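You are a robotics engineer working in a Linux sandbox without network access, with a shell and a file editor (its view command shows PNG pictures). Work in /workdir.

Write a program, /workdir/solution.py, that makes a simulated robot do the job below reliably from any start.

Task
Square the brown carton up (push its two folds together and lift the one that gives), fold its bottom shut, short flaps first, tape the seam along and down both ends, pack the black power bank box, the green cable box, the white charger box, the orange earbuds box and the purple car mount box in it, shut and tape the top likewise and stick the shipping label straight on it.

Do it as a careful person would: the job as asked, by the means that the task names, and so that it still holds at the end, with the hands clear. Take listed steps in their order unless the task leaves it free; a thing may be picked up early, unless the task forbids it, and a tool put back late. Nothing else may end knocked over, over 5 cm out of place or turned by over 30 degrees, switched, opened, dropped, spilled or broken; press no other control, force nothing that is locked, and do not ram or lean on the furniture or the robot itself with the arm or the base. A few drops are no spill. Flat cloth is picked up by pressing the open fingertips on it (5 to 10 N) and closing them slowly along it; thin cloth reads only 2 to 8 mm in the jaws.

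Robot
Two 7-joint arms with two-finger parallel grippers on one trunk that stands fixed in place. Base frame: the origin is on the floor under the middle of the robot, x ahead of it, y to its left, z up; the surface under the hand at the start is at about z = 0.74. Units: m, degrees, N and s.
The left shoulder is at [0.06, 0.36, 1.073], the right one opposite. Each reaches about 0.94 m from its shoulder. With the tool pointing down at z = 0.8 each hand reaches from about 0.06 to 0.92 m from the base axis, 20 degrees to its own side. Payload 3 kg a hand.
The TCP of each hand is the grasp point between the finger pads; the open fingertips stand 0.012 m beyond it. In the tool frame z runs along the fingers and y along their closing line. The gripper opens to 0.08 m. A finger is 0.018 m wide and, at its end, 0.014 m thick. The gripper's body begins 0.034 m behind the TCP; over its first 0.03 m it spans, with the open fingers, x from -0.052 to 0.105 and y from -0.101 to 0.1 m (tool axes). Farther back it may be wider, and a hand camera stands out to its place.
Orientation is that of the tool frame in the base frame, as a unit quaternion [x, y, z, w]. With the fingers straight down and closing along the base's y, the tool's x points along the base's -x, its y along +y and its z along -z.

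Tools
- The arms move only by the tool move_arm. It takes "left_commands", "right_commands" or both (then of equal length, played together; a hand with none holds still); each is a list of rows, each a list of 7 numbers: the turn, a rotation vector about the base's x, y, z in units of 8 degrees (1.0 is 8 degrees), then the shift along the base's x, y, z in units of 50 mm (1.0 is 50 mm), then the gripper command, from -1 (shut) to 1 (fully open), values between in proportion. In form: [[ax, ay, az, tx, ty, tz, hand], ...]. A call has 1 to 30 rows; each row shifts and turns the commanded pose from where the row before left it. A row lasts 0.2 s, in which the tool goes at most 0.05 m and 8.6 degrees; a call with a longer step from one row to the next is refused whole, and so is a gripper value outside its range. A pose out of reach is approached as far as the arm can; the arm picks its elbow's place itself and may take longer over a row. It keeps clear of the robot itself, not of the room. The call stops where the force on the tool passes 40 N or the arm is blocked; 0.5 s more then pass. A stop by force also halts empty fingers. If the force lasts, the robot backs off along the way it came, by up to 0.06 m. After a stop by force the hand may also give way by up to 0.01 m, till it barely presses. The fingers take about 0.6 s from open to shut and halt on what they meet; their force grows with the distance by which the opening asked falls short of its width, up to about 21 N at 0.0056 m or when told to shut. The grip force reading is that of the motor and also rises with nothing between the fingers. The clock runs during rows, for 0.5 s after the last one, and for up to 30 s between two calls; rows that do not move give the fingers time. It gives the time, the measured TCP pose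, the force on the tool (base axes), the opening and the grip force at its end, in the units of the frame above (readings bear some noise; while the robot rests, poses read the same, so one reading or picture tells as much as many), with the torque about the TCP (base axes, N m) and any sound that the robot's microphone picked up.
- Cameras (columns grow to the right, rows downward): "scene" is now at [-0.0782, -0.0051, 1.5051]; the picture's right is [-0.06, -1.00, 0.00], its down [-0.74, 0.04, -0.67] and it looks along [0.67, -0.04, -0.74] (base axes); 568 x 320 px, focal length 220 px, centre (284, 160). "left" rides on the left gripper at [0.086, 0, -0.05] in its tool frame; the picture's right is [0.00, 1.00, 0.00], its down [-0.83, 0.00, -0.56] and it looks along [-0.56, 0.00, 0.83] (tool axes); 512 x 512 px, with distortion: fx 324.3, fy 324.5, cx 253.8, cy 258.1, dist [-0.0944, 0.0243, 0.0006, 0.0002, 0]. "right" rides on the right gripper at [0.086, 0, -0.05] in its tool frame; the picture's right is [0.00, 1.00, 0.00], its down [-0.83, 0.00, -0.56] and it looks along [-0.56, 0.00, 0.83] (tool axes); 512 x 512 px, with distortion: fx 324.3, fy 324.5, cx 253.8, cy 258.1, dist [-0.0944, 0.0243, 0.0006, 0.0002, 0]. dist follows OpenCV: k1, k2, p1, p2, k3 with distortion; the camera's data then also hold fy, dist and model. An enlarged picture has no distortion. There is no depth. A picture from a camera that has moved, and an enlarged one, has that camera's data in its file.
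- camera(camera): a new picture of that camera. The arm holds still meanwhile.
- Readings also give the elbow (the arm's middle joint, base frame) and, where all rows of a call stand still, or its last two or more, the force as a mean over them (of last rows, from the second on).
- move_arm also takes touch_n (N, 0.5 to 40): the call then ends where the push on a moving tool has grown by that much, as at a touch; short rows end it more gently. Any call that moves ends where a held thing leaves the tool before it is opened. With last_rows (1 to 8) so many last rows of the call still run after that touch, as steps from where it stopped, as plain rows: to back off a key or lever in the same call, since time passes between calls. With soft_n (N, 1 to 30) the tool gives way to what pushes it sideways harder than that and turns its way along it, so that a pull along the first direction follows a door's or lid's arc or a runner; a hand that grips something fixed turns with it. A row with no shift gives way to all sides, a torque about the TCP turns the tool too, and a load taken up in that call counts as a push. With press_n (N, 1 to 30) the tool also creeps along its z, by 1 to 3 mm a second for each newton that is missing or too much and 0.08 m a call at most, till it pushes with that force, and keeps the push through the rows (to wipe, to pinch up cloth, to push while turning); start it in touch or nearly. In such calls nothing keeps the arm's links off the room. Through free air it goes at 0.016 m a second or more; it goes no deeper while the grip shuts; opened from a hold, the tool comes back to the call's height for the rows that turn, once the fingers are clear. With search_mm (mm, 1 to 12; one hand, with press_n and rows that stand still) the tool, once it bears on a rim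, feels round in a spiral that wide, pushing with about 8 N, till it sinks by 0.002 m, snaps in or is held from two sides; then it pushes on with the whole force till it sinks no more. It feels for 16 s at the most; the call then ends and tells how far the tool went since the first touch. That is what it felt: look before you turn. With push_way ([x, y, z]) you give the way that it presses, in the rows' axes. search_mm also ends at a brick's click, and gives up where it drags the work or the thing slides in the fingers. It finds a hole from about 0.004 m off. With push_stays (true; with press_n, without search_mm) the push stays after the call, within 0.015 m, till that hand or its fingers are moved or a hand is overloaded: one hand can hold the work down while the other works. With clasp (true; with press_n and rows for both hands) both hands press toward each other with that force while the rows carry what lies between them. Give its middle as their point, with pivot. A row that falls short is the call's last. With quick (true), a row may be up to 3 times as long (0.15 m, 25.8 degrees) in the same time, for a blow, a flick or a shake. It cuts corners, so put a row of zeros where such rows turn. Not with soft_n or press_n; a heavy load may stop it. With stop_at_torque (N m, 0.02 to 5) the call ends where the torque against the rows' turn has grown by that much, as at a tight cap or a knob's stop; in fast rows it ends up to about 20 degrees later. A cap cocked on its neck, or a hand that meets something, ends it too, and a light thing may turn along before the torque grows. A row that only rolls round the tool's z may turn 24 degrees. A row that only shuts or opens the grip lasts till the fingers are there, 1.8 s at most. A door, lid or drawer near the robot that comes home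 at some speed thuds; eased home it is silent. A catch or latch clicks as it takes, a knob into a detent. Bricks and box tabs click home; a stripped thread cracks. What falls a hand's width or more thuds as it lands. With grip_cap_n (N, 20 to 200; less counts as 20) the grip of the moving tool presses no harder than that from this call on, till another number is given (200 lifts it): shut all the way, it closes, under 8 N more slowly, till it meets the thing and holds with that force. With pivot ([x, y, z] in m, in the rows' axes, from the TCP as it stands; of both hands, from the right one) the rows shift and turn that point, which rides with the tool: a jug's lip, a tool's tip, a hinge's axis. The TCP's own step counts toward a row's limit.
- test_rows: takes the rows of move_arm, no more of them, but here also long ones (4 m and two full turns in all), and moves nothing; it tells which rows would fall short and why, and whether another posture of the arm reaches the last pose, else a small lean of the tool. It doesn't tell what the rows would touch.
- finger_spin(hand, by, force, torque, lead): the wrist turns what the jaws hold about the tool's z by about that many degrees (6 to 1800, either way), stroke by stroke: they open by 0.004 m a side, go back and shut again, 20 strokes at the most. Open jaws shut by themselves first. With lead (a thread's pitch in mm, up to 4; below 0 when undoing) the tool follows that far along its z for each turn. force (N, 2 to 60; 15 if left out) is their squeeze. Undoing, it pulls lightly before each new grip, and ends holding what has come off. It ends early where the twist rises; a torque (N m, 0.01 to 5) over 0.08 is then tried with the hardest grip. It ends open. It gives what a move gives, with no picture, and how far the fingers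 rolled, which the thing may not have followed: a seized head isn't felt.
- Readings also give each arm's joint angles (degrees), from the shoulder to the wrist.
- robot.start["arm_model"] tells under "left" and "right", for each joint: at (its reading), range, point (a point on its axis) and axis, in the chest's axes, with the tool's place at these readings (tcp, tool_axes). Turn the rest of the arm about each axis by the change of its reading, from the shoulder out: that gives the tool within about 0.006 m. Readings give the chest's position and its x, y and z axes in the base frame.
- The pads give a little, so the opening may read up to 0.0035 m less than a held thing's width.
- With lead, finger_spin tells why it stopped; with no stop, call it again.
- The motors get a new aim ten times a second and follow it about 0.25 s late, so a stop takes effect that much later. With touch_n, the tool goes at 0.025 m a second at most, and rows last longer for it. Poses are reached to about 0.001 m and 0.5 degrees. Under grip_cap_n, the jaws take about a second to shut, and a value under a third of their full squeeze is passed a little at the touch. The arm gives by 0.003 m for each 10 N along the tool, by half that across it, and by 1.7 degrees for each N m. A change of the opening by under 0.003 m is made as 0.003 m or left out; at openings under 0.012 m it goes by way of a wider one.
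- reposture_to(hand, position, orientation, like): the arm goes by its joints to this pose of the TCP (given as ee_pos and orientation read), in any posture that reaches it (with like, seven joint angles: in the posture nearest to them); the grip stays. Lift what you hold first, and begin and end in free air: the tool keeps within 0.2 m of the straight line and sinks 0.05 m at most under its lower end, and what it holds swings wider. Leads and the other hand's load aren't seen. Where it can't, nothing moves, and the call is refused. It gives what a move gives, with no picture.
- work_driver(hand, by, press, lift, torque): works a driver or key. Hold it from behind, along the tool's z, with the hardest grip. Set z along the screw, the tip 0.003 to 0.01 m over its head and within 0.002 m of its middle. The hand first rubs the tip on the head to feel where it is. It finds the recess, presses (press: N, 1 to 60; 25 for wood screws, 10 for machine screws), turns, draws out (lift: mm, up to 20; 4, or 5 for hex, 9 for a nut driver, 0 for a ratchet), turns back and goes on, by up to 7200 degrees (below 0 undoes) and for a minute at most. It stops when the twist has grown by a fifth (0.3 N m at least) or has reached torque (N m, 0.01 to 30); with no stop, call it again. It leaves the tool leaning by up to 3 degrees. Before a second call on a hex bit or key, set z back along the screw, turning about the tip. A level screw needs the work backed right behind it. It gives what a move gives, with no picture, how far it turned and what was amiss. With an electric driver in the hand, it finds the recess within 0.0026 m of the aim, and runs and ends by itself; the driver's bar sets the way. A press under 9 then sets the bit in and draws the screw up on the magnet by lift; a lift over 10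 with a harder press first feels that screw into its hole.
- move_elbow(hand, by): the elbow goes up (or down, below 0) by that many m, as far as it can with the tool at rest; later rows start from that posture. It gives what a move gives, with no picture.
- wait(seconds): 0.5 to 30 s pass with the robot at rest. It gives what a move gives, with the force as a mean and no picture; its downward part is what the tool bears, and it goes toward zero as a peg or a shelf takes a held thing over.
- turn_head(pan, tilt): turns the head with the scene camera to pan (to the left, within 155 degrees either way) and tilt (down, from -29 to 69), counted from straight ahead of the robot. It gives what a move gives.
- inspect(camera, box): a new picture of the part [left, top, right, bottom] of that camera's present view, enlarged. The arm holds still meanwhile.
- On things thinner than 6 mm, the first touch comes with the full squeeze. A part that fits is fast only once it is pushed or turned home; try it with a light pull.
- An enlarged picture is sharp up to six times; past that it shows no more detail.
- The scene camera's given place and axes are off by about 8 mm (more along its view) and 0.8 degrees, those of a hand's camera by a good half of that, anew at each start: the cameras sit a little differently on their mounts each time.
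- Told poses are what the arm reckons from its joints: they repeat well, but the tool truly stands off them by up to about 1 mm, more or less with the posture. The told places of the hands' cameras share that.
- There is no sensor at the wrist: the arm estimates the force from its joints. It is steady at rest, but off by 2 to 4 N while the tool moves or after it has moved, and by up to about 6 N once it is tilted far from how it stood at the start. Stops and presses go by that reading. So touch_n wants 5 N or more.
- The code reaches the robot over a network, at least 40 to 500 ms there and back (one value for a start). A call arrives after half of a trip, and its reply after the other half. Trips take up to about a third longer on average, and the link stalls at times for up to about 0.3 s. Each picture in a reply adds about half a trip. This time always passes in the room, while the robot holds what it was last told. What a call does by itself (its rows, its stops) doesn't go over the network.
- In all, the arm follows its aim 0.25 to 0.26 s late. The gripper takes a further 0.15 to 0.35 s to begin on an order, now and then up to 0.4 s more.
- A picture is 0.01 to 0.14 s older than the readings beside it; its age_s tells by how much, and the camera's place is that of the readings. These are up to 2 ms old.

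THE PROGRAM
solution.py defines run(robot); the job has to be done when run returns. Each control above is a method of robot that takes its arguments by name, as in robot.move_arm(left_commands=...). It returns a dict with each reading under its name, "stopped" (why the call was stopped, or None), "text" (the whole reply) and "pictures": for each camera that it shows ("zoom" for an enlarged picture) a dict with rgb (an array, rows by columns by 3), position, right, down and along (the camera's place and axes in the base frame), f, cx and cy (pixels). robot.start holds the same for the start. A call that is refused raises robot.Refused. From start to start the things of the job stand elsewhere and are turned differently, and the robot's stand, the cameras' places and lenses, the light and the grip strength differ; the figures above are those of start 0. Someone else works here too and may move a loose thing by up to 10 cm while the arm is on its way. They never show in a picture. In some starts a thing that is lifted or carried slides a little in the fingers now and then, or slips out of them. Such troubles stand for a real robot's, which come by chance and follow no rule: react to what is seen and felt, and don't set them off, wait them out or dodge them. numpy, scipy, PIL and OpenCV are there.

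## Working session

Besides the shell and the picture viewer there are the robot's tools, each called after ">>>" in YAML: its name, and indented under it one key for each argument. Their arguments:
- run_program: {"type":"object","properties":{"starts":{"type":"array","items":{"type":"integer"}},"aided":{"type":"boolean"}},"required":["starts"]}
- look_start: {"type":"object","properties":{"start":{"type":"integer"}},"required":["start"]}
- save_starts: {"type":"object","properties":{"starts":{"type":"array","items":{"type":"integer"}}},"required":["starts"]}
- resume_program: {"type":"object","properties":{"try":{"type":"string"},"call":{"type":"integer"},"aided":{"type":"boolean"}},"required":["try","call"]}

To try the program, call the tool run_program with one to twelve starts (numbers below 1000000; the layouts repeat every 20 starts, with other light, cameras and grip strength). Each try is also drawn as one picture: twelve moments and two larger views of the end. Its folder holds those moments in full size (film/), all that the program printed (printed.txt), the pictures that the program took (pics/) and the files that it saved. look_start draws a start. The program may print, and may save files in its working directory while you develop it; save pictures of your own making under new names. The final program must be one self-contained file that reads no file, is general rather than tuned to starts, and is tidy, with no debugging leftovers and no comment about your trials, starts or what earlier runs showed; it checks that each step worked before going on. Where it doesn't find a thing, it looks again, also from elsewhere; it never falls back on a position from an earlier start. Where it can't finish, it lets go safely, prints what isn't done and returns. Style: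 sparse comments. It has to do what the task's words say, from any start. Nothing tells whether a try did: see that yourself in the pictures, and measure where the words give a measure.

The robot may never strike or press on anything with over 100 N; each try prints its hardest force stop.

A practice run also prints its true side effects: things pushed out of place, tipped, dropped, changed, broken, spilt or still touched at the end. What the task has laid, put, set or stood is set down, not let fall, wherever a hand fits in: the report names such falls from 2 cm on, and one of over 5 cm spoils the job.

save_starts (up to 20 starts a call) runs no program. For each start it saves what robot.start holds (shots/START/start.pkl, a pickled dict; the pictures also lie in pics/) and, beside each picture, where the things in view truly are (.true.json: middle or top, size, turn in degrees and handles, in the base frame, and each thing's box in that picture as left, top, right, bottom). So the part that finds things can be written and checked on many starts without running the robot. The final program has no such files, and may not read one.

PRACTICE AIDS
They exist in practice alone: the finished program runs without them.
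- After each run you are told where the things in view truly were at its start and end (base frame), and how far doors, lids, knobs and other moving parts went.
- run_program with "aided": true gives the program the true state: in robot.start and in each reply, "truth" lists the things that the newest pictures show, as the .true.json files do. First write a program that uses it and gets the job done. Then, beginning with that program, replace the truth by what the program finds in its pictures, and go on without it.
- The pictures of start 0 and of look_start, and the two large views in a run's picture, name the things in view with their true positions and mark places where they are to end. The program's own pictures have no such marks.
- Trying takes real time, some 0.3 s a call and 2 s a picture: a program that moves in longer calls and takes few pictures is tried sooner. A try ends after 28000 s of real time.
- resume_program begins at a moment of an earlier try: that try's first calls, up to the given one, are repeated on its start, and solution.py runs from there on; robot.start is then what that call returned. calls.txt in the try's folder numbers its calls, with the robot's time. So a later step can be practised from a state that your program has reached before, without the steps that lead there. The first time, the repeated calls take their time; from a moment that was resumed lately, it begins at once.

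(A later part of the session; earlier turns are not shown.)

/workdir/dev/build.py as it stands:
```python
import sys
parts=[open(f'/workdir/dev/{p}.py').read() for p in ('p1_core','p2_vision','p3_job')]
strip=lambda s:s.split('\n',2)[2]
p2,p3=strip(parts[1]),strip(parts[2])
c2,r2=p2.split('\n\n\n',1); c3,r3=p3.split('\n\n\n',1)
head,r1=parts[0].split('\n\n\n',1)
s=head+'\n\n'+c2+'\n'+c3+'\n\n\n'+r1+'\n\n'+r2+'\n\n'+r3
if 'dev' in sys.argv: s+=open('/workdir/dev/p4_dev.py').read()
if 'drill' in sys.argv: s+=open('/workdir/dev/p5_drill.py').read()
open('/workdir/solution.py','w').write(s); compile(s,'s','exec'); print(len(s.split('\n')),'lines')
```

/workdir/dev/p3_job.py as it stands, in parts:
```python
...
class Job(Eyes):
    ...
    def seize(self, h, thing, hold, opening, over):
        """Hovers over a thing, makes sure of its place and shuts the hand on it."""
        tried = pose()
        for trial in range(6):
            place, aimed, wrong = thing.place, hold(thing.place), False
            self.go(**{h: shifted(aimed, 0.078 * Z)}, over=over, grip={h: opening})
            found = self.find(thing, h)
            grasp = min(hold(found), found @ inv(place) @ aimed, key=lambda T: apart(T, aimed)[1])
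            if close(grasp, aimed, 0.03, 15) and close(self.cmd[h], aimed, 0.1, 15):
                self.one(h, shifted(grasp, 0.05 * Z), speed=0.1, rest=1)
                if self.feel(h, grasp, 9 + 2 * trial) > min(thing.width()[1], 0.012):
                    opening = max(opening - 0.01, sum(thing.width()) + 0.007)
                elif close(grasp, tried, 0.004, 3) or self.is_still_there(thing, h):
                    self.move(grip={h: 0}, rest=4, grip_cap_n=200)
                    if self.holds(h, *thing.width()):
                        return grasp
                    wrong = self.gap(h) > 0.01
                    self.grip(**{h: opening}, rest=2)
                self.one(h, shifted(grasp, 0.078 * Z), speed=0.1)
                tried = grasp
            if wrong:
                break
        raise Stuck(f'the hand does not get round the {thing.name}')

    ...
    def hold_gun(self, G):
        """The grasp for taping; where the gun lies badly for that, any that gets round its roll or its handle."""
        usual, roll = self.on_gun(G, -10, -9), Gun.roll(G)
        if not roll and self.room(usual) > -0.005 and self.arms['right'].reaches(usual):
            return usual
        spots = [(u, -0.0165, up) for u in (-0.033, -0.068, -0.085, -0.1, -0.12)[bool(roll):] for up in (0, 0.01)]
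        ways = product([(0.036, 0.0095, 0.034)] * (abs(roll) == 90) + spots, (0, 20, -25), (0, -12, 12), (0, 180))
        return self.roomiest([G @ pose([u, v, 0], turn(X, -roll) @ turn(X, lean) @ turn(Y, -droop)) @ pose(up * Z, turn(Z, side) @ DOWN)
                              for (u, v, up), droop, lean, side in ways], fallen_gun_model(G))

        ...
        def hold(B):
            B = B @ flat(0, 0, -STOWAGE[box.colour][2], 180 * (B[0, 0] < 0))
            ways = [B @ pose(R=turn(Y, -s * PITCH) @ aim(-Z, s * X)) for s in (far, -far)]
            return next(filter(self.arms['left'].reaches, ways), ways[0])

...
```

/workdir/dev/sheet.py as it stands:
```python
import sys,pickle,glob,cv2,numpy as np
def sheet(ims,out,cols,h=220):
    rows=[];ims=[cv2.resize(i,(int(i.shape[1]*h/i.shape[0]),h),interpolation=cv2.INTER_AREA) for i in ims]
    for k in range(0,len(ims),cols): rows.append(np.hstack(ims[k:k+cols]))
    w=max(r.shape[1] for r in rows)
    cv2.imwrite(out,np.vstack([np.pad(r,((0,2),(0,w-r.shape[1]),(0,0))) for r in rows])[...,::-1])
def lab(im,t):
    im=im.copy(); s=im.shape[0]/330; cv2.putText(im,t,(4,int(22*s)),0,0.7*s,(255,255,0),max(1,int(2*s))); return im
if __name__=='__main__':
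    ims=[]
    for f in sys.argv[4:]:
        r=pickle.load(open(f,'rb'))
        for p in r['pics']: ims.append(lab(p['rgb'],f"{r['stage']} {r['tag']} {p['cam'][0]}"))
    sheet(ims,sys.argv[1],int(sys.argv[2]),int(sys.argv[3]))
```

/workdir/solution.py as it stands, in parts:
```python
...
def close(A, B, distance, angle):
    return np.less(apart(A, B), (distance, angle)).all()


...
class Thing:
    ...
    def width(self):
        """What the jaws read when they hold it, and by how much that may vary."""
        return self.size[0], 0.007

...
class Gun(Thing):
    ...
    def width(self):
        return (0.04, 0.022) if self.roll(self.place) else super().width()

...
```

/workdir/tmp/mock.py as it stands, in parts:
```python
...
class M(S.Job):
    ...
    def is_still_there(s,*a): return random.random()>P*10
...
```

```bash
cd /workdir; python3 - <<'E'
p='dev/p3_job.py'; s=open(p).read()
s=s.replace("""            place, aimed, wrong = thing.place, hold(thing.place), False
""","""            place, aimed, wrong, rough = thing.place, hold(thing.place), False, thing.width()[1] > 0.01
""")
s=s.replace("> min(thing.width()[1], 0.012):","> (0.012 if rough else 0.007):")
s=s.replace("elif close(grasp, tried, 0.004, 3) or self.is_still_there(thing, h):","elif rough or close(grasp, tried, 0.004, 3) or self.is_still_there(thing, h):")
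s=s.replace("[(0.036, 0.0095, 0.034)] * (abs(roll) == 90)","[(0.036, 0.0095, 0.039)] * (abs(roll) == 90)")
open(p,'w').write(s)
E
python3 dev/build.py; python3 tmp/mock.py 0 1 | tail -2; cp solution.py old/sol_098_tidy.py; for i in 1 2 3; do cp dev/p${i}_*.py old/p${i}_098.py; done
grep -n "rough" solution.py
```

```text
1749 lines
The carton is packed, taped and labelled.
0 348
1013:            place, aimed, wrong, rough = thing.place, hold(thing.place), False, thing.width()[1] > 0.01
1019:                if self.feel(h, grasp, 9 + 2 * trial) > (0.012 if rough else 0.007):
1021:                elif rough or close(grasp, tried, 0.004, 3) or self.is_still_there(thing, h):
1349:        """Leads the roller through marks: x and z on the carton, its normal there, lean, twist and clearance."""
1585:            self.K, self.flaps = known  # the box in the hand makes this look the rougher one
```

>>> run_program:
  starts: [188,189,190,191,192,193,194,195,196,197,198,199]

```text
start 188: the program ran to its end; ended at 973 s after 491 calls; force stops 0; side effects: none; picture: runs/098_start188/film.png
truly, at the start (base frame, m): brown carton middle [0.516, 0.012, 0.742], turned -88.0 degrees; black power bank box middle [0.475, 0.264, 0.762], turned -99.0 degrees; brown carton inside top [0.471, 0.011, 0.818], turned -88.0 degrees; green cable box middle [0.573, 0.362, 0.76], turned -99.0 degrees; white charger box middle [0.592, 0.249, 0.765], turned -97.0 degrees; orange earbuds box middle [0.687, 0.347, 0.763], turned -97.0 degrees; purple car mount box middle [0.688, 0.236, 0.765], turned -95.0 degrees; shipping label middle [0.574, -0.495, 0.815], turned -90.0 degrees; brown carton back wall middle [0.521, -0.137, 0.751], turned to 178.0 degrees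 (shut 90.0, open 0.0); brown carton back top flap middle [0.61, -0.134, 0.751], turned to 0.0 degrees (shut 90.0, open 0.0); red tape gun middle [0.593, -0.332, 0.769], turned 11.0 degrees; brown carton back bottom flap middle [0.433, -0.141, 0.751], turned to 0.0 degrees (shut 90.0, open 0.0); picking mat middle [0.581, 0.306, 0.744], turned -97.0 degrees; brown carton front top flap middle [0.605, 0.016, 0.742], turned to 0.0 degrees (shut 90.0, open 0.0); brown carton left wall middle [0.514, 0.047, 0.748], turned to 2.0 degrees (shut 90.0, open 0.0); brown carton left top flap middle [0.599, 0.051, 0.748], turned to 0.0 degrees (shut 90.0, open 0.0)
truly, at the end (base frame, m): brown carton middle [0.618, 0.144, 0.792], turned -1.0 degrees; shipping label middle [0.612, 0.031, 0.845], turned -90.0 degrees; label feeder middle [0.6, -0.495, 0.777], turned -90.0 degrees; red tape gun middle [0.594, -0.332, 0.769], turned 13.0 degrees; picking mat middle [0.581, 0.306, 0.744], turned -97.0 degrees; brown carton front top flap middle [0.618, 0.106, 0.843], turned to 90.0 degrees (shut 90.0, open 0.0); brown carton left top flap middle [0.545, 0.069, 0.839], turned to 89.7 degrees (shut 90.0, open 0.0)
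truly, parts that move: brown carton back wall turns from 90 (shut) to 0 (open) degrees: 178 at the start, 45 to 178 on the way, 91.4 at the end; brown carton back top flap turns from 90 (shut) to 0 (open) degrees: 0 at the start, -68.1 to 90.3 on the way, 89.8 at the end; brown carton back bottom flap turns from 90 (shut) to 0 (open) degrees: 0 at the start, 0 to 90.3 on the way, 90 at the end; brown carton front top flap turns from 90 (shut) to 0 (open) degrees: 0 at the start, -69 to 90.3 on the way, 90 at the end; brown carton left wall turns from 90 (shut) to 0 (open) degrees: 2 at the start, 2 to 135 on the way, 88.6 at the end; brown carton left top flap turns from 90 (shut) to 0 (open) degrees: 0 at the start, 0 to 120.8 on the way, 89.7 at the end; brown carton right top flap turns from 90 (shut) to 0 (open) degrees: -0 at the start, -0 to 116.9 on the way, 89.7 at the end; brown carton right wall turns from 90 (shut) to 0 (open) degrees: 2 at the start, 2 to 135 on the way, 88.6 at the end
The carton is packed, taped and labelled.

start 189: the program ran to its end; ended at 979 s after 574 calls; force stops 0; side effects: none; picture: runs/098_start189/film.png
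truly, at the start (base frame, m): brown carton middle [0.553, 0.175, 0.742], turned -111.0 degrees; black power bank box middle [0.484, 0.393, 0.762], turned -89.0 degrees; brown carton inside top [0.511, 0.191, 0.818], turned -111.0 degrees; green cable box middle [0.564, 0.507, 0.76], turned -89.0 degrees; white charger box middle [0.602, 0.399, 0.765], turned -87.0 degrees; orange earbuds box middle [0.679, 0.513, 0.763], turned -87.0 degrees; purple car mount box middle [0.699, 0.404, 0.765], turned -85.0 degrees; shipping label middle [0.557, -0.355, 0.815], turned -83.0 degrees; picking mat middle [0.582, 0.453, 0.744], turned -87.0 degrees; brown carton left bottom flap middle [0.486, 0.238, 0.748], turned to 0.0 degrees (shut 90.0, open 0.0); brown carton back top flap middle [0.583, 0.003, 0.751], turned to 0.0 degrees (shut 90.0, open 0.0); brown carton front bottom flap middle [0.47, 0.206, 0.742], turned to 0.0 degrees (shut 90.0, open 0.0); brown carton back wall middle [0.5, 0.035, 0.751], turned to 178.0 degrees (shut 90.0, open 0.0); brown carton left wall middle [0.565, 0.208, 0.748], turned to 2.0 degrees (shut 90.0, open 0.0); brown carton front top flap middle [0.636, 0.143, 0.742], turned to 0.0 degrees (shut 90.0, open 0.0); brown carton left top flap middle [0.645, 0.177, 0.748], turned to 0.0 degrees (shut 90.0, open 0.0)
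truly, at the end (base frame, m): brown carton middle [0.62, 0.146, 0.792], turned -1.0 degrees; shipping label middle [0.614, 0.033, 0.845], turned -92.0 degrees; label feeder middle [0.583, -0.352, 0.777], turned -83.0 degrees; picking mat middle [0.582, 0.453, 0.744], turned -87.0 degrees; red tape gun middle [0.567, -0.199, 0.769], turned 4.0 degrees; brown carton front top flap middle [0.62, 0.108, 0.843], turned to 90.0 degrees (shut 90.0, open 0.0); brown carton left top flap middle [0.547, 0.071, 0.839], turned to 89.7 degrees (shut 90.0, open 0.0)
truly, parts that move: brown carton left bottom flap turns from 90 (shut) to 0 (open) degrees: 0 at the start, 0 to 111.5 on the way, 89.7 at the end; brown carton back top flap turns from 90 (shut) to 0 (open) degrees: 0 at the start, -68.9 to 90.3 on the way, 90 at the end; brown carton front bottom flap turns from 90 (shut) to 0 (open) degrees: 0 at the start, 0 to 90.2 on the way, 90 at the end; brown carton back wall turns from 90 (shut) to 0 (open) degrees: 178 at the start, 45 to 178 on the way, 91.2 at the end; brown carton left wall turns from 90 (shut) to 0 (open) degrees: 2 at the start, 2 to 135 on the way, 88.8 at the end; brown carton front top flap turns from 90 (shut) to 0 (open) degrees: 0 at the start, -68.1 to 90.3 on the way, 90 at the end; brown carton left top flap turns from 90 (shut) to 0 (open) degrees: 0 at the start, -0.6 to 116.6 on the way, 89.7 at the end; brown carton back bottom flap turns from 90 (shut) to 0 (open) degrees: 0 at the start, 0 to 90.3 on the way, 90 at the end
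Trying again: the hand does not get round the white charger box
The carton is packed, taped and labelled.

start 190: the program ran to its end; ended at 892 s after 491 calls; force stops 0; side effects: none; picture: runs/098_start190/film.png
truly, at the start (base frame, m): black power bank box middle [0.427, 0.24, 0.762], turned -87.0 degrees; brown carton inside top [0.458, 0.027, 0.818], turned -105.0 degrees; green cable box middle [0.502, 0.357, 0.76], turned -87.0 degrees; white charger box middle [0.545, 0.251, 0.765], turned -85.0 degrees; orange earbuds box middle [0.617, 0.367, 0.763], turned -85.0 degrees; purple car mount box middle [0.641, 0.259, 0.765], turned -83.0 degrees; shipping label middle [0.519, -0.503, 0.815], turned -92.0 degrees; brown carton back top flap middle [0.549, -0.152, 0.751], turned to 0.0 degrees (shut 90.0, open 0.0); brown carton front top flap middle [0.587, -0.007, 0.742], turned to 0.0 degrees (shut 90.0, open 0.0); picking mat middle [0.522, 0.304, 0.744], turned -85.0 degrees; brown carton back wall middle [0.464, -0.13, 0.751], turned to 178.0 degrees (shut 90.0, open 0.0); brown carton left top flap middle [0.592, 0.028, 0.748], turned to 0.0 degrees (shut 90.0, open 0.0); red tape gun middle [0.531, -0.335, 0.769], turned 7.0 degrees; brown carton left wall middle [0.51, 0.049, 0.748], turned to 2.0 degrees (shut 90.0, open 0.0); leaflet middle [0.889, 0.004, 0.873], turned -93.0 degrees; brown carton back bottom flap middle [0.378, -0.107, 0.751], turned to 0.0 degrees (shut 90.0, open 0.0)
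truly, at the end (base frame, m): brown carton middle [0.606, 0.135, 0.792], turned -1.0 degrees; shipping label middle [0.601, 0.023, 0.845], turned -91.0 degrees; red tape gun middle [0.535, -0.342, 0.769], turned 4.0 degrees; label feeder middle [0.545, -0.504, 0.777], turned -92.0 degrees; picking mat middle [0.522, 0.304, 0.744], turned -85.0 degrees; brown carton front top flap middle [0.606, 0.097, 0.843], turned to 90.0 degrees (shut 90.0, open 0.0); brown carton left top flap middle [0.533, 0.06, 0.839], turned to 89.7 degrees (shut 90.0, open 0.0)
truly, parts that move: brown carton back top flap turns from 90 (shut) to 0 (open) degrees: 0 at the start, -68.8 to 90.3 on the way, 89.8 at the end; brown carton front top flap turns from 90 (shut) to 0 (open) degrees: 0 at the start, -67.5 to 90.3 on the way, 90 at the end; brown carton back wall turns from 90 (shut) to 0 (open) degrees: 178 at the start, 45 to 178 on the way, 90.9 at the end; brown carton left top flap turns from 90 (shut) to 0 (open) degrees: 0 at the start, -1.1 to 122.3 on the way, 89.7 at the end; brown carton left wall turns from 90 (shut) to 0 (open) degrees: 2 at the start, 2 to 135 on the way, 89.1 at the end; brown carton back bottom flap turns from 90 (shut) to 0 (open) degrees: 0 at the start, 0 to 90.3 on the way, 90 at the end; brown carton right top flap turns from 90 (shut) to 0 (open) degrees: -0 at the start, -0 to 112.9 on the way, 89.7 at the end; brown carton right wall turns from 90 (shut) to 0 (open) degrees: 2 at the start, 2 to 135 on the way, 89.1 at the end
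The carton is packed, taped and labelled.

start 191: the program ran to its end; ended at 897 s after 496 calls; force stops 0; side effects: none; picture: runs/098_start191/film.png
truly, at the start (base frame, m): brown carton middle [0.605, 0.09, 0.742], turned -90.0 degrees; black power bank box middle [0.535, 0.3, 0.762], turned -92.0 degrees; brown carton inside top [0.56, 0.09, 0.818], turned -90.0 degrees; green cable box middle [0.62, 0.41, 0.76], turned -92.0 degrees; white charger box middle [0.653, 0.3, 0.765], turned -90.0 degrees; orange earbuds box middle [0.735, 0.41, 0.763], turned -90.0 degrees; purple car mount box middle [0.75, 0.3, 0.765], turned -88.0 degrees; shipping label middle [0.624, -0.445, 0.815], turned -90.0 degrees; picking mat middle [0.635, 0.355, 0.744], turned -90.0 degrees; brown carton back bottom flap middle [0.516, -0.06, 0.751], turned to 0.0 degrees (shut 90.0, open 0.0); brown carton back wall middle [0.605, -0.06, 0.751], turned to 178.0 degrees (shut 90.0, open 0.0); brown carton front bottom flap middle [0.516, 0.09, 0.742], turned to 0.0 degrees (shut 90.0, open 0.0); brown carton left wall middle [0.605, 0.125, 0.748], turned to 2.0 degrees (shut 90.0, open 0.0); brown carton left bottom flap middle [0.52, 0.125, 0.748], turned to 0.0 degrees (shut 90.0, open 0.0); brown carton back top flap middle [0.694, -0.06, 0.751], turned to 0.0 degrees (shut 90.0, open 0.0); brown carton left top flap middle [0.69, 0.125, 0.748], turned to 0.0 degrees (shut 90.0, open 0.0)
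truly, at the end (base frame, m): brown carton middle [0.621, 0.142, 0.792], turned -3.0 degrees; shipping label middle [0.611, 0.03, 0.845], turned -92.0 degrees; label feeder middle [0.65, -0.445, 0.777], turned -90.0 degrees; picking mat middle [0.635, 0.355, 0.744], turned -90.0 degrees; brown carton left top flap middle [0.546, 0.069, 0.839], turned to 89.7 degrees (shut 90.0, open 0.0); brown carton front top flap middle [0.619, 0.103, 0.843], turned to 90.0 degrees (shut 90.0, open 0.0); red tape gun middle [0.641, -0.294, 0.769], turned 9.0 degrees
truly, parts that move: brown carton back bottom flap turns from 90 (shut) to 0 (open) degrees: 0 at the start, 0 to 90.3 on the way, 90 at the end; brown carton back wall turns from 90 (shut) to 0 (open) degrees: 178 at the start, 45 to 178 on the way, 91.6 at the end; brown carton front bottom flap turns from 90 (shut) to 0 (open) degrees: 0 at the start, 0 to 90.3 on the way, 89.9 at the end; brown carton left wall turns from 90 (shut) to 0 (open) degrees: 2 at the start, 2 to 135 on the way, 88.4 at the end; brown carton left bottom flap turns from 90 (shut) to 0 (open) degrees: 0 at the start, 0 to 109.5 on the way, 89.7 at the end; brown carton back top flap turns from 90 (shut) to 0 (open) degrees: 0 at the start, -69.5 to 90.3 on the way, 89.9 at the end; brown carton left top flap turns from 90 (shut) to 0 (open) degrees: 0 at the start, -0.7 to 124.9 on the way, 89.7 at the end; brown carton right wall turns from 90 (shut) to 0 (open) degrees: 2 at the start, 2 to 135 on the way, 88.4 at the end
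The carton is packed, taped and labelled.

start 192: the program ran to its end; ended at 1036 s after 498 calls; force stops 0; side effects: none; picture: runs/098_start192/film.png
truly, at the start (base frame, m): brown carton middle [0.467, 0.088, 0.742], turned -93.0 degrees; black power bank box middle [0.444, 0.297, 0.762], turned -92.0 degrees; brown carton inside top [0.423, 0.09, 0.818], turned -93.0 degrees; green cable box middle [0.528, 0.408, 0.76], turned -92.0 degrees; white charger box middle [0.562, 0.298, 0.765], turned -90.0 degrees; orange earbuds box middle [0.643, 0.409, 0.763], turned -90.0 degrees; purple car mount box middle [0.659, 0.299, 0.765], turned -88.0 degrees; shipping label middle [0.57, -0.451, 0.815], turned -86.0 degrees; brown carton back top flap middle [0.549, -0.065, 0.751], turned to 0.0 degrees (shut 90.0, open 0.0); picking mat middle [0.544, 0.353, 0.744], turned -90.0 degrees; brown carton back wall middle [0.461, -0.061, 0.751], turned to 178.0 degrees (shut 90.0, open 0.0); brown carton front top flap middle [0.556, 0.084, 0.742], turned to 0.0 degrees (shut 90.0, open 0.0); brown carton left top flap middle [0.554, 0.12, 0.748], turned to 0.0 degrees (shut 90.0, open 0.0); leaflet middle [0.84, 0.015, 0.873], turned -90.0 degrees; brown carton left wall middle [0.469, 0.123, 0.748], turned to 2.0 degrees (shut 90.0, open 0.0); red tape gun middle [0.523, -0.262, 0.769], turned 8.0 degrees
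truly, at the end (base frame, m): brown carton middle [0.607, 0.143, 0.792], turned -1.0 degrees; shipping label middle [0.603, 0.03, 0.845], turned -91.0 degrees; label feeder middle [0.595, -0.449, 0.777], turned -87.0 degrees; red tape gun middle [0.524, -0.264, 0.769], turned 13.0 degrees; picking mat middle [0.544, 0.353, 0.744], turned -90.0 degrees; brown carton front top flap middle [0.607, 0.104, 0.843], turned to 90.0 degrees (shut 90.0, open 0.0); brown carton left top flap middle [0.534, 0.067, 0.839], turned to 89.7 degrees (shut 90.0, open 0.0)
truly, parts that move: brown carton back top flap turns from 90 (shut) to 0 (open) degrees: 0 at the start, -67.7 to 90.3 on the way, 89.8 at the end; brown carton back wall turns from 90 (shut) to 0 (open) degrees: 178 at the start, 45 to 178 on the way, 90.8 at the end; brown carton front top flap turns from 90 (shut) to 0 (open) degrees: 0 at the start, -69 to 90.3 on the way, 90 at the end; brown carton left top flap turns from 90 (shut) to 0 (open) degrees: 0 at the start, 0 to 120.1 on the way, 89.7 at the end; brown carton left wall turns from 90 (shut) to 0 (open) degrees: 2 at the start, 2 to 135 on the way, 89.2 at the end; brown carton right top flap turns from 90 (shut) to 0 (open) degrees: -0 at the start, -0 to 115.7 on the way, 89.7 at the end; brown carton right wall turns from 90 (shut) to 0 (open) degrees: 2 at the start, 2 to 135 on the way, 89.2 at the end; brown carton left bottom flap turns from 90 (shut) to 0 (open) degrees: 0 at the start, 0 to 109.5 on the way, 89.7 at the end
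The carton is packed, taped and labelled.

start 193: the program ran to its end; ended at 914 s after 495 calls; force stops 0; side effects: none; picture: runs/098_start193/film.png
truly, at the start (base frame, m): brown carton middle [0.488, 0.032, 0.742], turned -84.0 degrees; black power bank box middle [0.385, 0.25, 0.762], turned -92.0 degrees; brown carton inside top [0.443, 0.027, 0.818], turned -84.0 degrees; green cable box middle [0.47, 0.36, 0.76], turned -92.0 degrees; white charger box middle [0.503, 0.25, 0.765], turned -90.0 degrees; orange earbuds box middle [0.585, 0.36, 0.763], turned -90.0 degrees; purple car mount box middle [0.6, 0.25, 0.765], turned -88.0 degrees; shipping label middle [0.484, -0.496, 0.815], turned -92.0 degrees; brown carton back top flap middle [0.592, -0.107, 0.751], turned to 0.0 degrees (shut 90.0, open 0.0); leaflet middle [0.79, -0.035, 0.873], turned -90.0 degrees; brown carton back wall middle [0.504, -0.117, 0.751], turned to 178.0 degrees (shut 90.0, open 0.0); picking mat middle [0.485, 0.305, 0.744], turned -90.0 degrees; red tape gun middle [0.485, -0.319, 0.769], turned 8.0 degrees; brown carton back bottom flap middle [0.416, -0.126, 0.751], turned to 0.0 degrees (shut 90.0, open 0.0); brown carton front top flap middle [0.576, 0.042, 0.742], turned to 0.0 degrees (shut 90.0, open 0.0); brown carton left top flap middle [0.568, 0.076, 0.748], turned to 0.0 degrees (shut 90.0, open 0.0)
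truly, at the end (base frame, m): brown carton middle [0.556, 0.143, 0.792], turned -1.0 degrees; shipping label middle [0.549, 0.031, 0.845], turned -91.0 degrees; red tape gun middle [0.485, -0.322, 0.769], turned 9.0 degrees; label feeder middle [0.51, -0.497, 0.777], turned -92.0 degrees; picking mat middle [0.485, 0.305, 0.744], turned -90.0 degrees; brown carton front top flap middle [0.556, 0.105, 0.843], turned to 90.0 degrees (shut 90.0, open 0.0); brown carton left top flap middle [0.482, 0.068, 0.839], turned to 89.7 degrees (shut 90.0, open 0.0)
truly, parts that move: brown carton back top flap turns from 90 (shut) to 0 (open) degrees: 0 at the start, -68.5 to 90.3 on the way, 89.9 at the end; brown carton back wall turns from 90 (shut) to 0 (open) degrees: 178 at the start, 45 to 178 on the way, 90.7 at the end; brown carton back bottom flap turns from 90 (shut) to 0 (open) degrees: 0 at the start, 0 to 90.3 on the way, 90 at the end; brown carton front top flap turns from 90 (shut) to 0 (open) degrees: 0 at the start, -68.8 to 90.3 on the way, 90 at the end; brown carton left top flap turns from 90 (shut) to 0 (open) degrees: 0 at the start, -0.9 to 121.1 on the way, 89.7 at the end; brown carton right top flap turns from 90 (shut) to 0 (open) degrees: -0 at the start, -0 to 116.7 on the way, 89.7 at the end; brown carton right wall turns from 90 (shut) to 0 (open) degrees: 2 at the start, 2 to 135 on the way, 89.3 at the end; brown carton right bottom flap turns from 90 (shut) to 0 (open) degrees: -0 at the start, -0 to 124.4 on the way, 89.7 at the end
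The carton is packed, taped and labelled.

start 194: the program ran to its end; ended at 991 s after 522 calls; force stops 0; side effects: none; picture: runs/098_start194/film.png
truly, at the start (base frame, m): brown carton middle [0.538, 0.191, 0.742], turned -106.0 degrees; black power bank box middle [0.478, 0.398, 0.762], turned -94.0 degrees; brown carton inside top [0.495, 0.203, 0.818], turned -106.0 degrees; green cable box middle [0.566, 0.505, 0.76], turned -94.0 degrees; white charger box middle [0.596, 0.394, 0.765], turned -92.0 degrees; orange earbuds box middle [0.681, 0.502, 0.763], turned -92.0 degrees; purple car mount box middle [0.693, 0.392, 0.765], turned -90.0 degrees; shipping label middle [0.562, -0.358, 0.815], turned -82.0 degrees; brown carton back top flap middle [0.583, 0.023, 0.751], turned to 0.0 degrees (shut 90.0, open 0.0); leaflet middle [0.89, 0.115, 0.873], turned -90.0 degrees; brown carton front top flap middle [0.624, 0.167, 0.742], turned to 0.0 degrees (shut 90.0, open 0.0); brown carton back wall middle [0.498, 0.047, 0.751], turned to 178.0 degrees (shut 90.0, open 0.0); red tape gun middle [0.57, -0.191, 0.769], turned 6.0 degrees; brown carton left top flap middle [0.629, 0.202, 0.748], turned to 0.0 degrees (shut 90.0, open 0.0); picking mat middle [0.58, 0.45, 0.744], turned -92.0 degrees; brown carton left wall middle [0.548, 0.225, 0.748], turned to 2.0 degrees (shut 90.0, open 0.0)
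truly, at the end (base frame, m): brown carton middle [0.62, 0.146, 0.792], turned -1.0 degrees; shipping label middle [0.614, 0.035, 0.845], turned -91.0 degrees; label feeder middle [0.588, -0.355, 0.777], turned -82.0 degrees; picking mat middle [0.58, 0.45, 0.744], turned -92.0 degrees; brown carton left top flap middle [0.547, 0.071, 0.839], turned to 89.7 degrees (shut 90.0, open 0.0); brown carton front top flap middle [0.619, 0.108, 0.843], turned to 90.0 degrees (shut 90.0, open 0.0); red tape gun middle [0.576, -0.198, 0.769], turned 9.0 degrees
truly, parts that move: brown carton back top flap turns from 90 (shut) to 0 (open) degrees: 0 at the start, -68.1 to 90.3 on the way, 89.8 at the end; brown carton front top flap turns from 90 (shut) to 0 (open) degrees: 0 at the start, -68.3 to 90.3 on the way, 90 at the end; brown carton back wall turns from 90 (shut) to 0 (open) degrees: 178 at the start, 45 to 178 on the way, 91.4 at the end; brown carton left top flap turns from 90 (shut) to 0 (open) degrees: 0 at the start, -0.6 to 127.3 on the way, 89.7 at the end; brown carton left wall turns from 90 (shut) to 0 (open) degrees: 2 at the start, 2 to 135 on the way, 88.6 at the end; brown carton left bottom flap turns from 90 (shut) to 0 (open) degrees: 0 at the start, 0 to 112.5 on the way, 89.7 at the end; brown carton front bottom flap turns from 90 (shut) to 0 (open) degrees: 0 at the start, 0 to 90.2 on the way, 90 at the end; brown carton back bottom flap turns from 90 (shut) to 0 (open) degrees: 0 at the start, 0 to 90.3 on the way, 90 at the end
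The carton is packed, taped and labelled.

start 195: the program ran to its end; ended at 1046 s after 511 calls; force stops 0; side effects: none; picture: runs/098_start195/film.png
truly, at the start (base frame, m): brown carton middle [0.595, 0.192, 0.742], turned -89.0 degrees; black power bank box middle [0.535, 0.4, 0.762], turned -92.0 degrees; brown carton inside top [0.55, 0.191, 0.818], turned -89.0 degrees; green cable box middle [0.62, 0.51, 0.76], turned -92.0 degrees; white charger box middle [0.653, 0.4, 0.765], turned -90.0 degrees; orange earbuds box middle [0.735, 0.51, 0.763], turned -90.0 degrees; purple car mount box middle [0.75, 0.4, 0.765], turned -88.0 degrees; shipping label middle [0.624, -0.345, 0.815], turned -90.0 degrees; brown carton back bottom flap middle [0.509, 0.04, 0.751], turned to 0.0 degrees (shut 90.0, open 0.0); picking mat middle [0.635, 0.455, 0.744], turned -90.0 degrees; brown carton back wall middle [0.597, 0.042, 0.751], turned to 178.0 degrees (shut 90.0, open 0.0); brown carton front bottom flap middle [0.506, 0.19, 0.742], turned to 0.0 degrees (shut 90.0, open 0.0); brown carton left bottom flap middle [0.509, 0.226, 0.748], turned to 0.0 degrees (shut 90.0, open 0.0); brown carton left wall middle [0.594, 0.227, 0.748], turned to 2.0 degrees (shut 90.0, open 0.0); brown carton back top flap middle [0.686, 0.043, 0.751], turned to 0.0 degrees (shut 90.0, open 0.0); red tape gun middle [0.633, -0.176, 0.769], turned 8.0 degrees
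truly, at the end (base frame, m): brown carton middle [0.621, 0.146, 0.792], turned 0.0 degrees; shipping label middle [0.616, 0.034, 0.845], turned -90.0 degrees; label feeder middle [0.65, -0.345, 0.777], turned -90.0 degrees; brown carton front top flap middle [0.621, 0.108, 0.843], turned to 90.0 degrees (shut 90.0, open 0.0); brown carton left top flap middle [0.549, 0.07, 0.839], turned to 89.7 degrees (shut 90.0, open 0.0); picking mat middle [0.635, 0.455, 0.744], turned -90.0 degrees
truly, parts that move: brown carton back bottom flap turns from 90 (shut) to 0 (open) degrees: 0 at the start, 0 to 90.3 on the way, 90 at the end; brown carton back wall turns from 90 (shut) to 0 (open) degrees: 178 at the start, 45 to 178 on the way, 91.5 at the end; brown carton front bottom flap turns from 90 (shut) to 0 (open) degrees: 0 at the start, 0 to 90.3 on the way, 90 at the end; brown carton left bottom flap turns from 90 (shut) to 0 (open) degrees: 0 at the start, 0 to 112.7 on the way, 89.7 at the end; brown carton left wall turns from 90 (shut) to 0 (open) degrees: 2 at the start, 2 to 135 on the way, 88.5 at the end; brown carton back top flap turns from 90 (shut) to 0 (open) degrees: 0 at the start, -68.6 to 90.3 on the way, 89.9 at the end; brown carton left top flap turns from 90 (shut) to 0 (open) degrees: 0 at the start, -1.1 to 120.8 on the way, 89.7 at the end; brown carton front top flap turns from 90 (shut) to 0 (open) degrees: 0 at the start, -68.4 to 90.3 on the way, 90 at the end
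The carton is packed, taped and labelled.

start 196: the program ran to its end; ended at 929 s after 490 calls; force stops 0; side effects: none; picture: runs/098_start196/film.png
truly, at the start (base frame, m): brown carton middle [0.455, 0.04, 0.742], turned -90.0 degrees; black power bank box middle [0.385, 0.25, 0.762], turned -92.0 degrees; brown carton inside top [0.41, 0.04, 0.818], turned -90.0 degrees; green cable box middle [0.47, 0.36, 0.76], turned -92.0 degrees; white charger box middle [0.503, 0.25, 0.765], turned -90.0 degrees; orange earbuds box middle [0.585, 0.36, 0.763], turned -90.0 degrees; purple car mount box middle [0.6, 0.25, 0.765], turned -88.0 degrees; shipping label middle [0.474, -0.495, 0.815], turned -90.0 degrees; picking mat middle [0.485, 0.305, 0.744], turned -90.0 degrees; leaflet middle [0.79, -0.035, 0.873], turned -90.0 degrees; brown carton back top flap middle [0.544, -0.11, 0.751], turned to 0.0 degrees (shut 90.0, open 0.0); brown carton left wall middle [0.455, 0.075, 0.748], turned to 2.0 degrees (shut 90.0, open 0.0); red tape gun middle [0.48, -0.335, 0.769], turned 10.0 degrees; brown carton left top flap middle [0.54, 0.075, 0.748], turned to 0.0 degrees (shut 90.0, open 0.0); brown carton left bottom flap middle [0.37, 0.075, 0.748], turned to 0.0 degrees (shut 90.0, open 0.0); brown carton back wall middle [0.455, -0.11, 0.751], turned to 178.0 degrees (shut 90.0, open 0.0)
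truly, at the end (base frame, m): brown carton middle [0.557, 0.144, 0.792], turned 0.0 degrees; shipping label middle [0.553, 0.031, 0.845], turned -90.0 degrees; red tape gun middle [0.482, -0.336, 0.769], turned 10.0 degrees; label feeder middle [0.5, -0.495, 0.777], turned -90.0 degrees; picking mat middle [0.485, 0.305, 0.744], turned -90.0 degrees; brown carton front top flap middle [0.557, 0.106, 0.843], turned to 90.0 degrees (shut 90.0, open 0.0); brown carton left top flap middle [0.484, 0.068, 0.839], turned to 89.7 degrees (shut 90.0, open 0.0)
truly, parts that move: brown carton back top flap turns from 90 (shut) to 0 (open) degrees: 0 at the start, -68.4 to 90.3 on the way, 89.9 at the end; brown carton left wall turns from 90 (shut) to 0 (open) degrees: 2 at the start, 2 to 135 on the way, 89.2 at the end; brown carton left top flap turns from 90 (shut) to 0 (open) degrees: 0 at the start, -1.5 to 125.4 on the way, 89.7 at the end; brown carton left bottom flap turns from 90 (shut) to 0 (open) degrees: 0 at the start, 0 to 111.1 on the way, 89.7 at the end; brown carton back wall turns from 90 (shut) to 0 (open) degrees: 178 at the start, 45 to 178 on the way, 90.8 at the end; brown carton right top flap turns from 90 (shut) to 0 (open) degrees: -0 at the start, -0 to 113.6 on the way, 89.7 at the end; brown carton right wall turns from 90 (shut) to 0 (open) degrees: 2 at the start, 2 to 135 on the way, 89.2 at the end; brown carton right bottom flap turns from 90 (shut) to 0 (open) degrees: -0 at the start, -0 to 128.6 on the way, 89.7 at the end
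The carton is packed, taped and labelled.

start 197: the program ran to its end; ended at 961 s after 491 calls; force stops 0; side effects: none; picture: runs/098_start197/film.png
truly, at the start (base frame, m): brown carton middle [0.401, 0.025, 0.742], turned -65.0 degrees; black power bank box middle [0.397, 0.256, 0.762], turned -94.0 degrees; brown carton inside top [0.361, 0.006, 0.818], turned -65.0 degrees; green cable box middle [0.485, 0.363, 0.76], turned -94.0 degrees; white charger box middle [0.515, 0.252, 0.765], turned -92.0 degrees; orange earbuds box middle [0.6, 0.359, 0.763], turned -92.0 degrees; purple car mount box middle [0.611, 0.249, 0.765], turned -90.0 degrees; shipping label middle [0.479, -0.507, 0.815], turned -83.0 degrees; picking mat middle [0.498, 0.308, 0.744], turned -92.0 degrees; brown carton back top flap middle [0.545, -0.072, 0.751], turned to 0.0 degrees (shut 90.0, open 0.0); red tape gun middle [0.499, -0.308, 0.769], turned 12.0 degrees; leaflet middle [0.79, -0.035, 0.873], turned -90.0 degrees; brown carton back wall middle [0.465, -0.11, 0.751], turned to 178.0 degrees (shut 90.0, open 0.0); brown carton back bottom flap middle [0.385, -0.148, 0.751], turned to 0.0 degrees (shut 90.0, open 0.0); brown carton front top flap middle [0.481, 0.063, 0.742], turned to 0.0 degrees (shut 90.0, open 0.0); brown carton left top flap middle [0.463, 0.093, 0.748], turned to 0.0 degrees (shut 90.0, open 0.0)
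truly, at the end (base frame, m): brown carton middle [0.556, 0.143, 0.792], turned -1.0 degrees; shipping label middle [0.548, 0.03, 0.845], turned -91.0 degrees; label feeder middle [0.505, -0.504, 0.777], turned -83.0 degrees; red tape gun middle [0.507, -0.313, 0.769], turned 18.0 degrees; picking mat middle [0.498, 0.308, 0.744], turned -92.0 degrees; brown carton front top flap middle [0.555, 0.105, 0.843], turned to 90.0 degrees (shut 90.0, open 0.0); brown carton left top flap middle [0.482, 0.068, 0.839], turned to 89.7 degrees (shut 90.0, open 0.0)
truly, parts that move: brown carton back top flap turns from 90 (shut) to 0 (open) degrees: 0 at the start, -69 to 90.3 on the way, 89.9 at the end; brown carton back wall turns from 90 (shut) to 0 (open) degrees: 178 at the start, 45 to 178 on the way, 90.7 at the end; brown carton back bottom flap turns from 90 (shut) to 0 (open) degrees: 0 at the start, 0 to 90.3 on the way, 90 at the end; brown carton front top flap turns from 90 (shut) to 0 (open) degrees: 0 at the start, -69.2 to 90.3 on the way, 90 at the end; brown carton left top flap turns from 90 (shut) to 0 (open) degrees: 0 at the start, -0.6 to 119.7 on the way, 89.7 at the end; brown carton right wall turns from 90 (shut) to 0 (open) degrees: 2 at the start, 2 to 135 on the way, 89.3 at the end; brown carton right bottom flap turns from 90 (shut) to 0 (open) degrees: -0 at the start, -0 to 119 on the way, 89.7 at the end; brown carton right top flap turns from 90 (shut) to 0 (open) degrees: -0 at the start, -0 to 116.1 on the way, 89.7 at the end
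The carton is packed, taped and labelled.

start 198: the program ran to its end; ended at 1087 s after 507 calls; force stops 0; side effects: none; picture: runs/098_start198/film.png
truly, at the start (base frame, m): brown carton middle [0.698, 0.043, 0.742], turned -81.0 degrees; black power bank box middle [0.592, 0.25, 0.762], turned -90.0 degrees; brown carton inside top [0.654, 0.036, 0.818], turned -81.0 degrees; green cable box middle [0.674, 0.362, 0.76], turned -90.0 degrees; white charger box middle [0.71, 0.253, 0.765], turned -88.0 degrees; orange earbuds box middle [0.789, 0.366, 0.763], turned -88.0 degrees; purple car mount box middle [0.807, 0.256, 0.765], turned -86.0 degrees; shipping label middle [0.674, -0.495, 0.815], turned -90.0 degrees; picking mat middle [0.69, 0.308, 0.744], turned -88.0 degrees; brown carton back bottom flap middle [0.635, -0.119, 0.751], turned to 0.0 degrees (shut 90.0, open 0.0); brown carton back wall middle [0.723, -0.105, 0.751], turned to 178.0 degrees (shut 90.0, open 0.0); brown carton front bottom flap middle [0.611, 0.029, 0.742], turned to 0.0 degrees (shut 90.0, open 0.0); brown carton back top flap middle [0.81, -0.09, 0.751], turned to 0.0 degrees (shut 90.0, open 0.0); brown carton left bottom flap middle [0.609, 0.064, 0.748], turned to 0.0 degrees (shut 90.0, open 0.0); red tape gun middle [0.691, -0.31, 0.769], turned 8.0 degrees; brown carton left wall middle [0.693, 0.078, 0.748], turned to 2.0 degrees (shut 90.0, open 0.0)
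truly, at the end (base frame, m): brown carton middle [0.623, 0.134, 0.792], turned -5.0 degrees; shipping label middle [0.61, 0.022, 0.845], turned -95.0 degrees; brown carton left top flap middle [0.545, 0.065, 0.839], turned to 89.7 degrees (shut 90.0, open 0.0)
truly, parts that move: brown carton back bottom flap turns from 90 (shut) to 0 (open) degrees: 0 at the start, 0 to 90.3 on the way, 90 at the end; brown carton back wall turns from 90 (shut) to 0 (open) degrees: 178 at the start, 45 to 178 on the way, 91.7 at the end; brown carton front bottom flap turns from 90 (shut) to 0 (open) degrees: 0 at the start, 0 to 90.2 on the way, 90 at the end; brown carton back top flap turns from 90 (shut) to 0 (open) degrees: 0 at the start, -69.3 to 90.3 on the way, 89.9 at the end; brown carton left bottom flap turns from 90 (shut) to 0 (open) degrees: 0 at the start, 0 to 110.6 on the way, 89.7 at the end; brown carton left wall turns from 90 (shut) to 0 (open) degrees: 2 at the start, 2 to 135 on the way, 88.3 at the end; brown carton right bottom flap turns from 90 (shut) to 0 (open) degrees: -0 at the start, -0 to 127.2 on the way, 89.7 at the end; brown carton right wall turns from 90 (shut) to 0 (open) degrees: 2 at the start, 2 to 135 on the way, 88.3 at the end
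The carton is packed, taped and labelled.

start 199: the program ran to its end; ended at 1093 s after 543 calls; force stops 0; side effects: none; picture: runs/098_start199/film.png
truly, at the start (base frame, m): brown carton middle [0.484, 0.021, 0.742], turned -81.0 degrees; black power bank box middle [0.431, 0.249, 0.762], turned -91.0 degrees; brown carton inside top [0.44, 0.014, 0.818], turned -81.0 degrees; green cable box middle [0.514, 0.361, 0.76], turned -91.0 degrees; white charger box middle [0.549, 0.252, 0.765], turned -89.0 degrees; orange earbuds box middle [0.629, 0.363, 0.763], turned -89.0 degrees; purple car mount box middle [0.646, 0.253, 0.765], turned -87.0 degrees; shipping label middle [0.5, -0.502, 0.815], turned -88.0 degrees; red tape gun middle [0.539, -0.305, 0.769], turned 11.0 degrees; brown carton back top flap middle [0.597, -0.112, 0.751], turned to 0.0 degrees (shut 90.0, open 0.0); brown carton back wall middle [0.509, -0.127, 0.751], turned to 178.0 degrees (shut 90.0, open 0.0); picking mat middle [0.53, 0.306, 0.744], turned -89.0 degrees; brown carton back bottom flap middle [0.421, -0.141, 0.751], turned to 0.0 degrees (shut 90.0, open 0.0); brown carton front top flap middle [0.572, 0.036, 0.742], turned to 0.0 degrees (shut 90.0, open 0.0); blue polishing cloth middle [0.808, 0.474, 0.758], its own corners [[0.749, 0.547, 0.749], [0.787, 0.465, 0.741], [0.796, 0.419, 0.744], [0.862, 0.554, 0.741]], 26% lying open; brown carton left top flap middle [0.562, 0.07, 0.748], turned to 0.0 degrees (shut 90.0, open 0.0)
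truly, at the end (base frame, m): brown carton middle [0.607, 0.144, 0.792], turned -2.0 degrees; shipping label middle [0.6, 0.032, 0.845], turned -92.0 degrees; label feeder middle [0.526, -0.501, 0.777], turned -88.0 degrees; red tape gun middle [0.547, -0.309, 0.769], turned 14.0 degrees; picking mat middle [0.53, 0.306, 0.744], turned -89.0 degrees; brown carton front top flap middle [0.605, 0.106, 0.843], turned to 90.0 degrees (shut 90.0, open 0.0); brown carton left top flap middle [0.531, 0.071, 0.839], turned to 89.7 degrees (shut 90.0, open 0.0)
truly, parts that move: brown carton back top flap turns from 90 (shut) to 0 (open) degrees: 0 at the start, -68.2 to 90.3 on the way, 89.8 at the end; brown carton back wall turns from 90 (shut) to 0 (open) degrees: 178 at the start, 45 to 178 on the way, 91 at the end; brown carton back bottom flap turns from 90 (shut) to 0 (open) degrees: 0 at the start, 0 to 90.3 on the way, 90 at the end; brown carton front top flap turns from 90 (shut) to 0 (open) degrees: 0 at the start, -68.6 to 90.3 on the way, 90 at the end; brown carton left top flap turns from 90 (shut) to 0 (open) degrees: 0 at the start, -0.1 to 123.4 on the way, 89.7 at the end; brown carton right wall turns from 90 (shut) to 0 (open) degrees: 2 at the start, 2 to 135 on the way, 89 at the end; brown carton right bottom flap turns from 90 (shut) to 0 (open) degrees: -0 at the start, -0 to 124.4 on the way, 89.7 at the end; brown carton right top flap turns from 90 (shut) to 0 (open) degrees: -0 at the start, -0 to 115.4 on the way, 89.7 at the end
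Trying again: the hand does not get round the orange earbuds box
The carton is packed, taped and labelled.
```

```bash
cd /workdir; cd tmp; cat fin.py rp.py ft.py ft2.py ps.py | head -120; ls ../runs/098_start188/pics | wc -l
```

```text
import sys,glob,os; sys.path.insert(0,'/workdir/dev')
from sheet import sheet,lab
import numpy as np
from PIL import Image
ims=[]
for run in sys.argv[2:]:
    fs=sorted(glob.glob(f'/workdir/runs/{run}/pics/*_zoom.png'),key=lambda f:int(os.path.basename(f).split('_')[0]))
    im=np.array(Image.open(fs[-1]).convert('RGB')); h,w=im.shape[:2]
    ims.append(lab(np.ascontiguousarray(im[:,w//2-h//2:w//2+h//2]),run[-3:]))
sheet(ims,sys.argv[1],4,420)
"""views from a run's pics folder (no dev records)"""
import sys,json; sys.path.insert(0,'/workdir/dev')
from data import *
from PIL import Image
def listing(run): return sorted(((int(os.path.basename(f).split('_')[0]),os.path.basename(f)[:-4].split('_')[1],f) for f in glob.glob(f'/workdir/runs/{run}/pics/*.png')))
def view(item,fix=None):
    n,k,f=item; cam='scene' if k=='zoom' else k; j=json.load(open(f[:-4]+'.json')); j['rgb']=np.array(Image.open(f).convert('RGB'))
    v=View(cam,j,np.zeros(6) if fix is None else fix[cam]); v.n=n; return v
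def fix_run(run):
    f=f'/workdir/tmp/fix_{run}.pkl'
    if not os.path.exists(f): pickle.dump(calibrate([view(i) for i in listing(run) if i[0]>0][:15]),open(f,'wb'))
    return pickle.load(open(f,'rb'))
def tape_looks(run):
    """(three parked views [+ wide], far-end view) for each tape check"""
    L=listing(run); fix=fix_run(run)
    for i in range(20,len(L)):
        if L[i][1]=='left' and (i+1==len(L) or L[i+1][0]-L[i][0]>1):
            j=i-4 if L[i-2][1]=='zoom' else i-3
            if [x[1] for x in L[j:j+3]]==['left','right','zoom']:
                far=view(L[i],fix)
                if far.pose[0,2]<-.2: yield [view(x,fix) for x in L[j:i]],far
def carton_of(views,far):
    best=None
    # the far-end look is at a known place over the carton
    cam=pose([0.086,0,-0.05],np.array([[0,1,0],[-.83,0,-.56],[-.56,0,.83]]).T)
    K=far.told@inv(cam)@inv(pose([0.095,0.12,0.08],aim(-Z,X+0.7*Y)))
    return flat(*K[:3,3],yaw_of(K))
def face(v,K,kind):
    s=0.001
    if kind=='top':
        x,y=np.meshgrid(np.arange(.125,-.125,-s*1.5),np.arange(.06,-.06,-s),indexing='ij'); P=np.dstack([x,y,0*x+.003])
    else:
        z,y=np.meshgrid(np.arange(.005,-.075,-s),np.arange(.06,-.06,-s),indexing='ij'); P=np.dstack([0*z+(END if kind=='far' else -END),y,z])
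    return show(v.sample(v.pixels(at(K,P))))
if __name__=='__main__':
    ims=[]
    for run in sys.argv[2:]:
        for vs,far in tape_looks(run):
            K=carton_of(vs,far); im=np.vstack([face(far,K,'far')[::-1],face(vs[2],K,'top'),face(vs[2],K,'near')])
            ims.append(lab(np.clip(im*(200/np.percentile(im,97)),0,255).astype(np.uint8),run[-3:]+('B' if K[2,3]>.88 else 'T')))
    print(len(ims)); sheet(ims,sys.argv[1],12,420)
from rp import *
def rowf(view,K,x,z,half):
    middle=np.array([x,0,z])
    if hidden(view.origin, at(K, [middle]), view.screens + [slab(K, (2 * SIDE, 2 * END - 0.004, 0.1))])[0]: return np.zeros((51,3))
    points = middle + np.linspace(-half, half, 7)[:, None, None] * (X if z > 0 else Z) + np.linspace(-0.05, 0.05, 51)[:, None] * Y
    return view.sample(view.pixels(at(K, points))).mean(0)
xs=np.linspace(-0.105,0.105,22)
for run in sys.argv[1:]:
    for vs,far in tape_looks(run):
        K=carton_of(vs,far); views=vs+[far]
        sc=[max(tape_edges(rowf(v,K,x,0.003,0.004)) for v in views) for x in xs]
        op=[r[20:31].mean()-min(r[:6].mean(),r[-6:].mean()) for r in (rowf(vs[2],K,x,0.003,0.004) for x in xs)]
        print(run[-3:]+('B' if K[2,3]>.88 else 'T'),' '.join(f'{s*100:2.0f}' for s in sc),f'| min {min(sc)*100:.0f} open {min(op):.2f}')
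from rp import *
def rowf(view,K,x,z,half):
    middle=np.array([x,0,z])
    if hidden(view.origin, at(K, [middle]), view.screens + [slab(K, (2 * SIDE, 2 * END - 0.004, 0.1))])[0]: return np.zeros((51,3))
    points = middle + np.linspace(-half, half, 7)[:, None, None] * (X if z > 0 else Z) + np.linspace(-0.05, 0.05, 51)[:, None] * Y
    return view.sample(view.pixels(at(K, points))).mean(0)
xs=np.linspace(-0.105,0.105,22)
for run in sys.argv[1:]:
    o=''
    for vs,far in tape_looks(run):
        K=carton_of(vs,far); views=vs+[far]
        sc=[max(tape_edges(rowf(v,K,x,0.003,0.004)) for v in views) for x in xs]
        w=[max(tape_edges(rowf(v,K,x,z,0.004)) for v in views) for x in (-END,END) for z in (-.015,-.033,-.045)]
        op=[r[20:31].mean()-min(r[:6].mean(),r[-6:].mean()) for r in (rowf(vs[2],K,x,0.003,0.004) for x in xs)]
        o+=run[-3:]+('B' if K[2,3]>.88 else 'T')+f' min {min(sc)*100:2.0f} open {min(op):.2f} walls '+' '.join(f'{s*100:2.0f}' for s in w)+'   '
    print(o)
import sys,glob,os; sys.path.insert(0,'/workdir/dev')
from sheet import sheet,lab
import numpy as np
from PIL import Image
ims=[]
for a in sys.argv[4:]:
    run,lo,hi,*c=a.split(':'); c=c[0] if c else 'lrzs'
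    for f in sorted(glob.glob(f'/workdir/runs/{run}/pics/*.png'),key=lambda f:int(os.path.basename(f).split('_')[0])):
        n,k=os.path.basename(f)[:-4].split('_')
        if int(lo)<=int(n)<=int(hi) and k[0] in c: ims.append(lab(np.array(Image.open(f).convert('RGB')),f'{run[-3:]} {n}'))
print(len(ims)); sheet(ims,sys.argv[1],int(sys.argv[2]),int(sys.argv[3]))
300
```

```bash
cd /workdir/tmp; R=$(cd ../runs; ls -d 098_start*); python3 fin.py f98.png $R; (python3 rp.py t98.png $(echo $R | cut -d' ' -f1-6) & python3 rp.py t98b.png $(echo $R | cut -d' ' -f7-12); wait); python3 ft2.py $R
```

```text
12
12
188B min 29 open -0.41 walls 36 32 34 12 14 13   188T min 33 open -0.25 walls 33 33 36 14 14 14   
189B min 32 open -0.45 walls 44 41 44 11 11 13   189T min 39 open -0.33 walls 35 34 35 13 15 11   
190B min 27 open -0.53 walls 33 32 31 12 12 11   190T min 32 open -0.26 walls 34 36 37 15 14 14   
191B min 28 open -0.23 walls 47 47 46 14 14 14   191T min 31 open -0.32 walls 26 25 24 10  9  9   
192B min 28 open -0.25 walls 39 38 39 10 12 10   192T min 30 open -0.40 walls 39 41 41 21 21 23   
193B min 37 open -0.24 walls 35 30 32 21 24 16   193T min 38 open -0.25 walls 38 37 36 21 20 17   
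194B min 31 open -0.36 walls 45 41 44 15 15 13   194T min 32 open -0.36 walls 38 34 35 15 16 13   
195B min 36 open -0.24 walls 47 47 43 12 12 14   195T min 41 open -0.40 walls 29 28 25 13 12 12   
196B min 35 open -0.25 walls 40 37 40 18 23 21   196T min 36 open -0.24 walls 43 45 41 19 21 15   
197B min 35 open -0.24 walls 38 39 40 21 27 20   197T min 38 open -0.26 walls 37 36 33 22 17 17   
198B min 33 open -0.20 walls 54 51 49 15 16 14   198T min 34 open -0.30 walls 42 43 46 15 13 12   
199B min 34 open -0.34 walls 33 31 33 23 21 20   199T min 38 open -0.26 walls 33 35 38 16 16 14   
```

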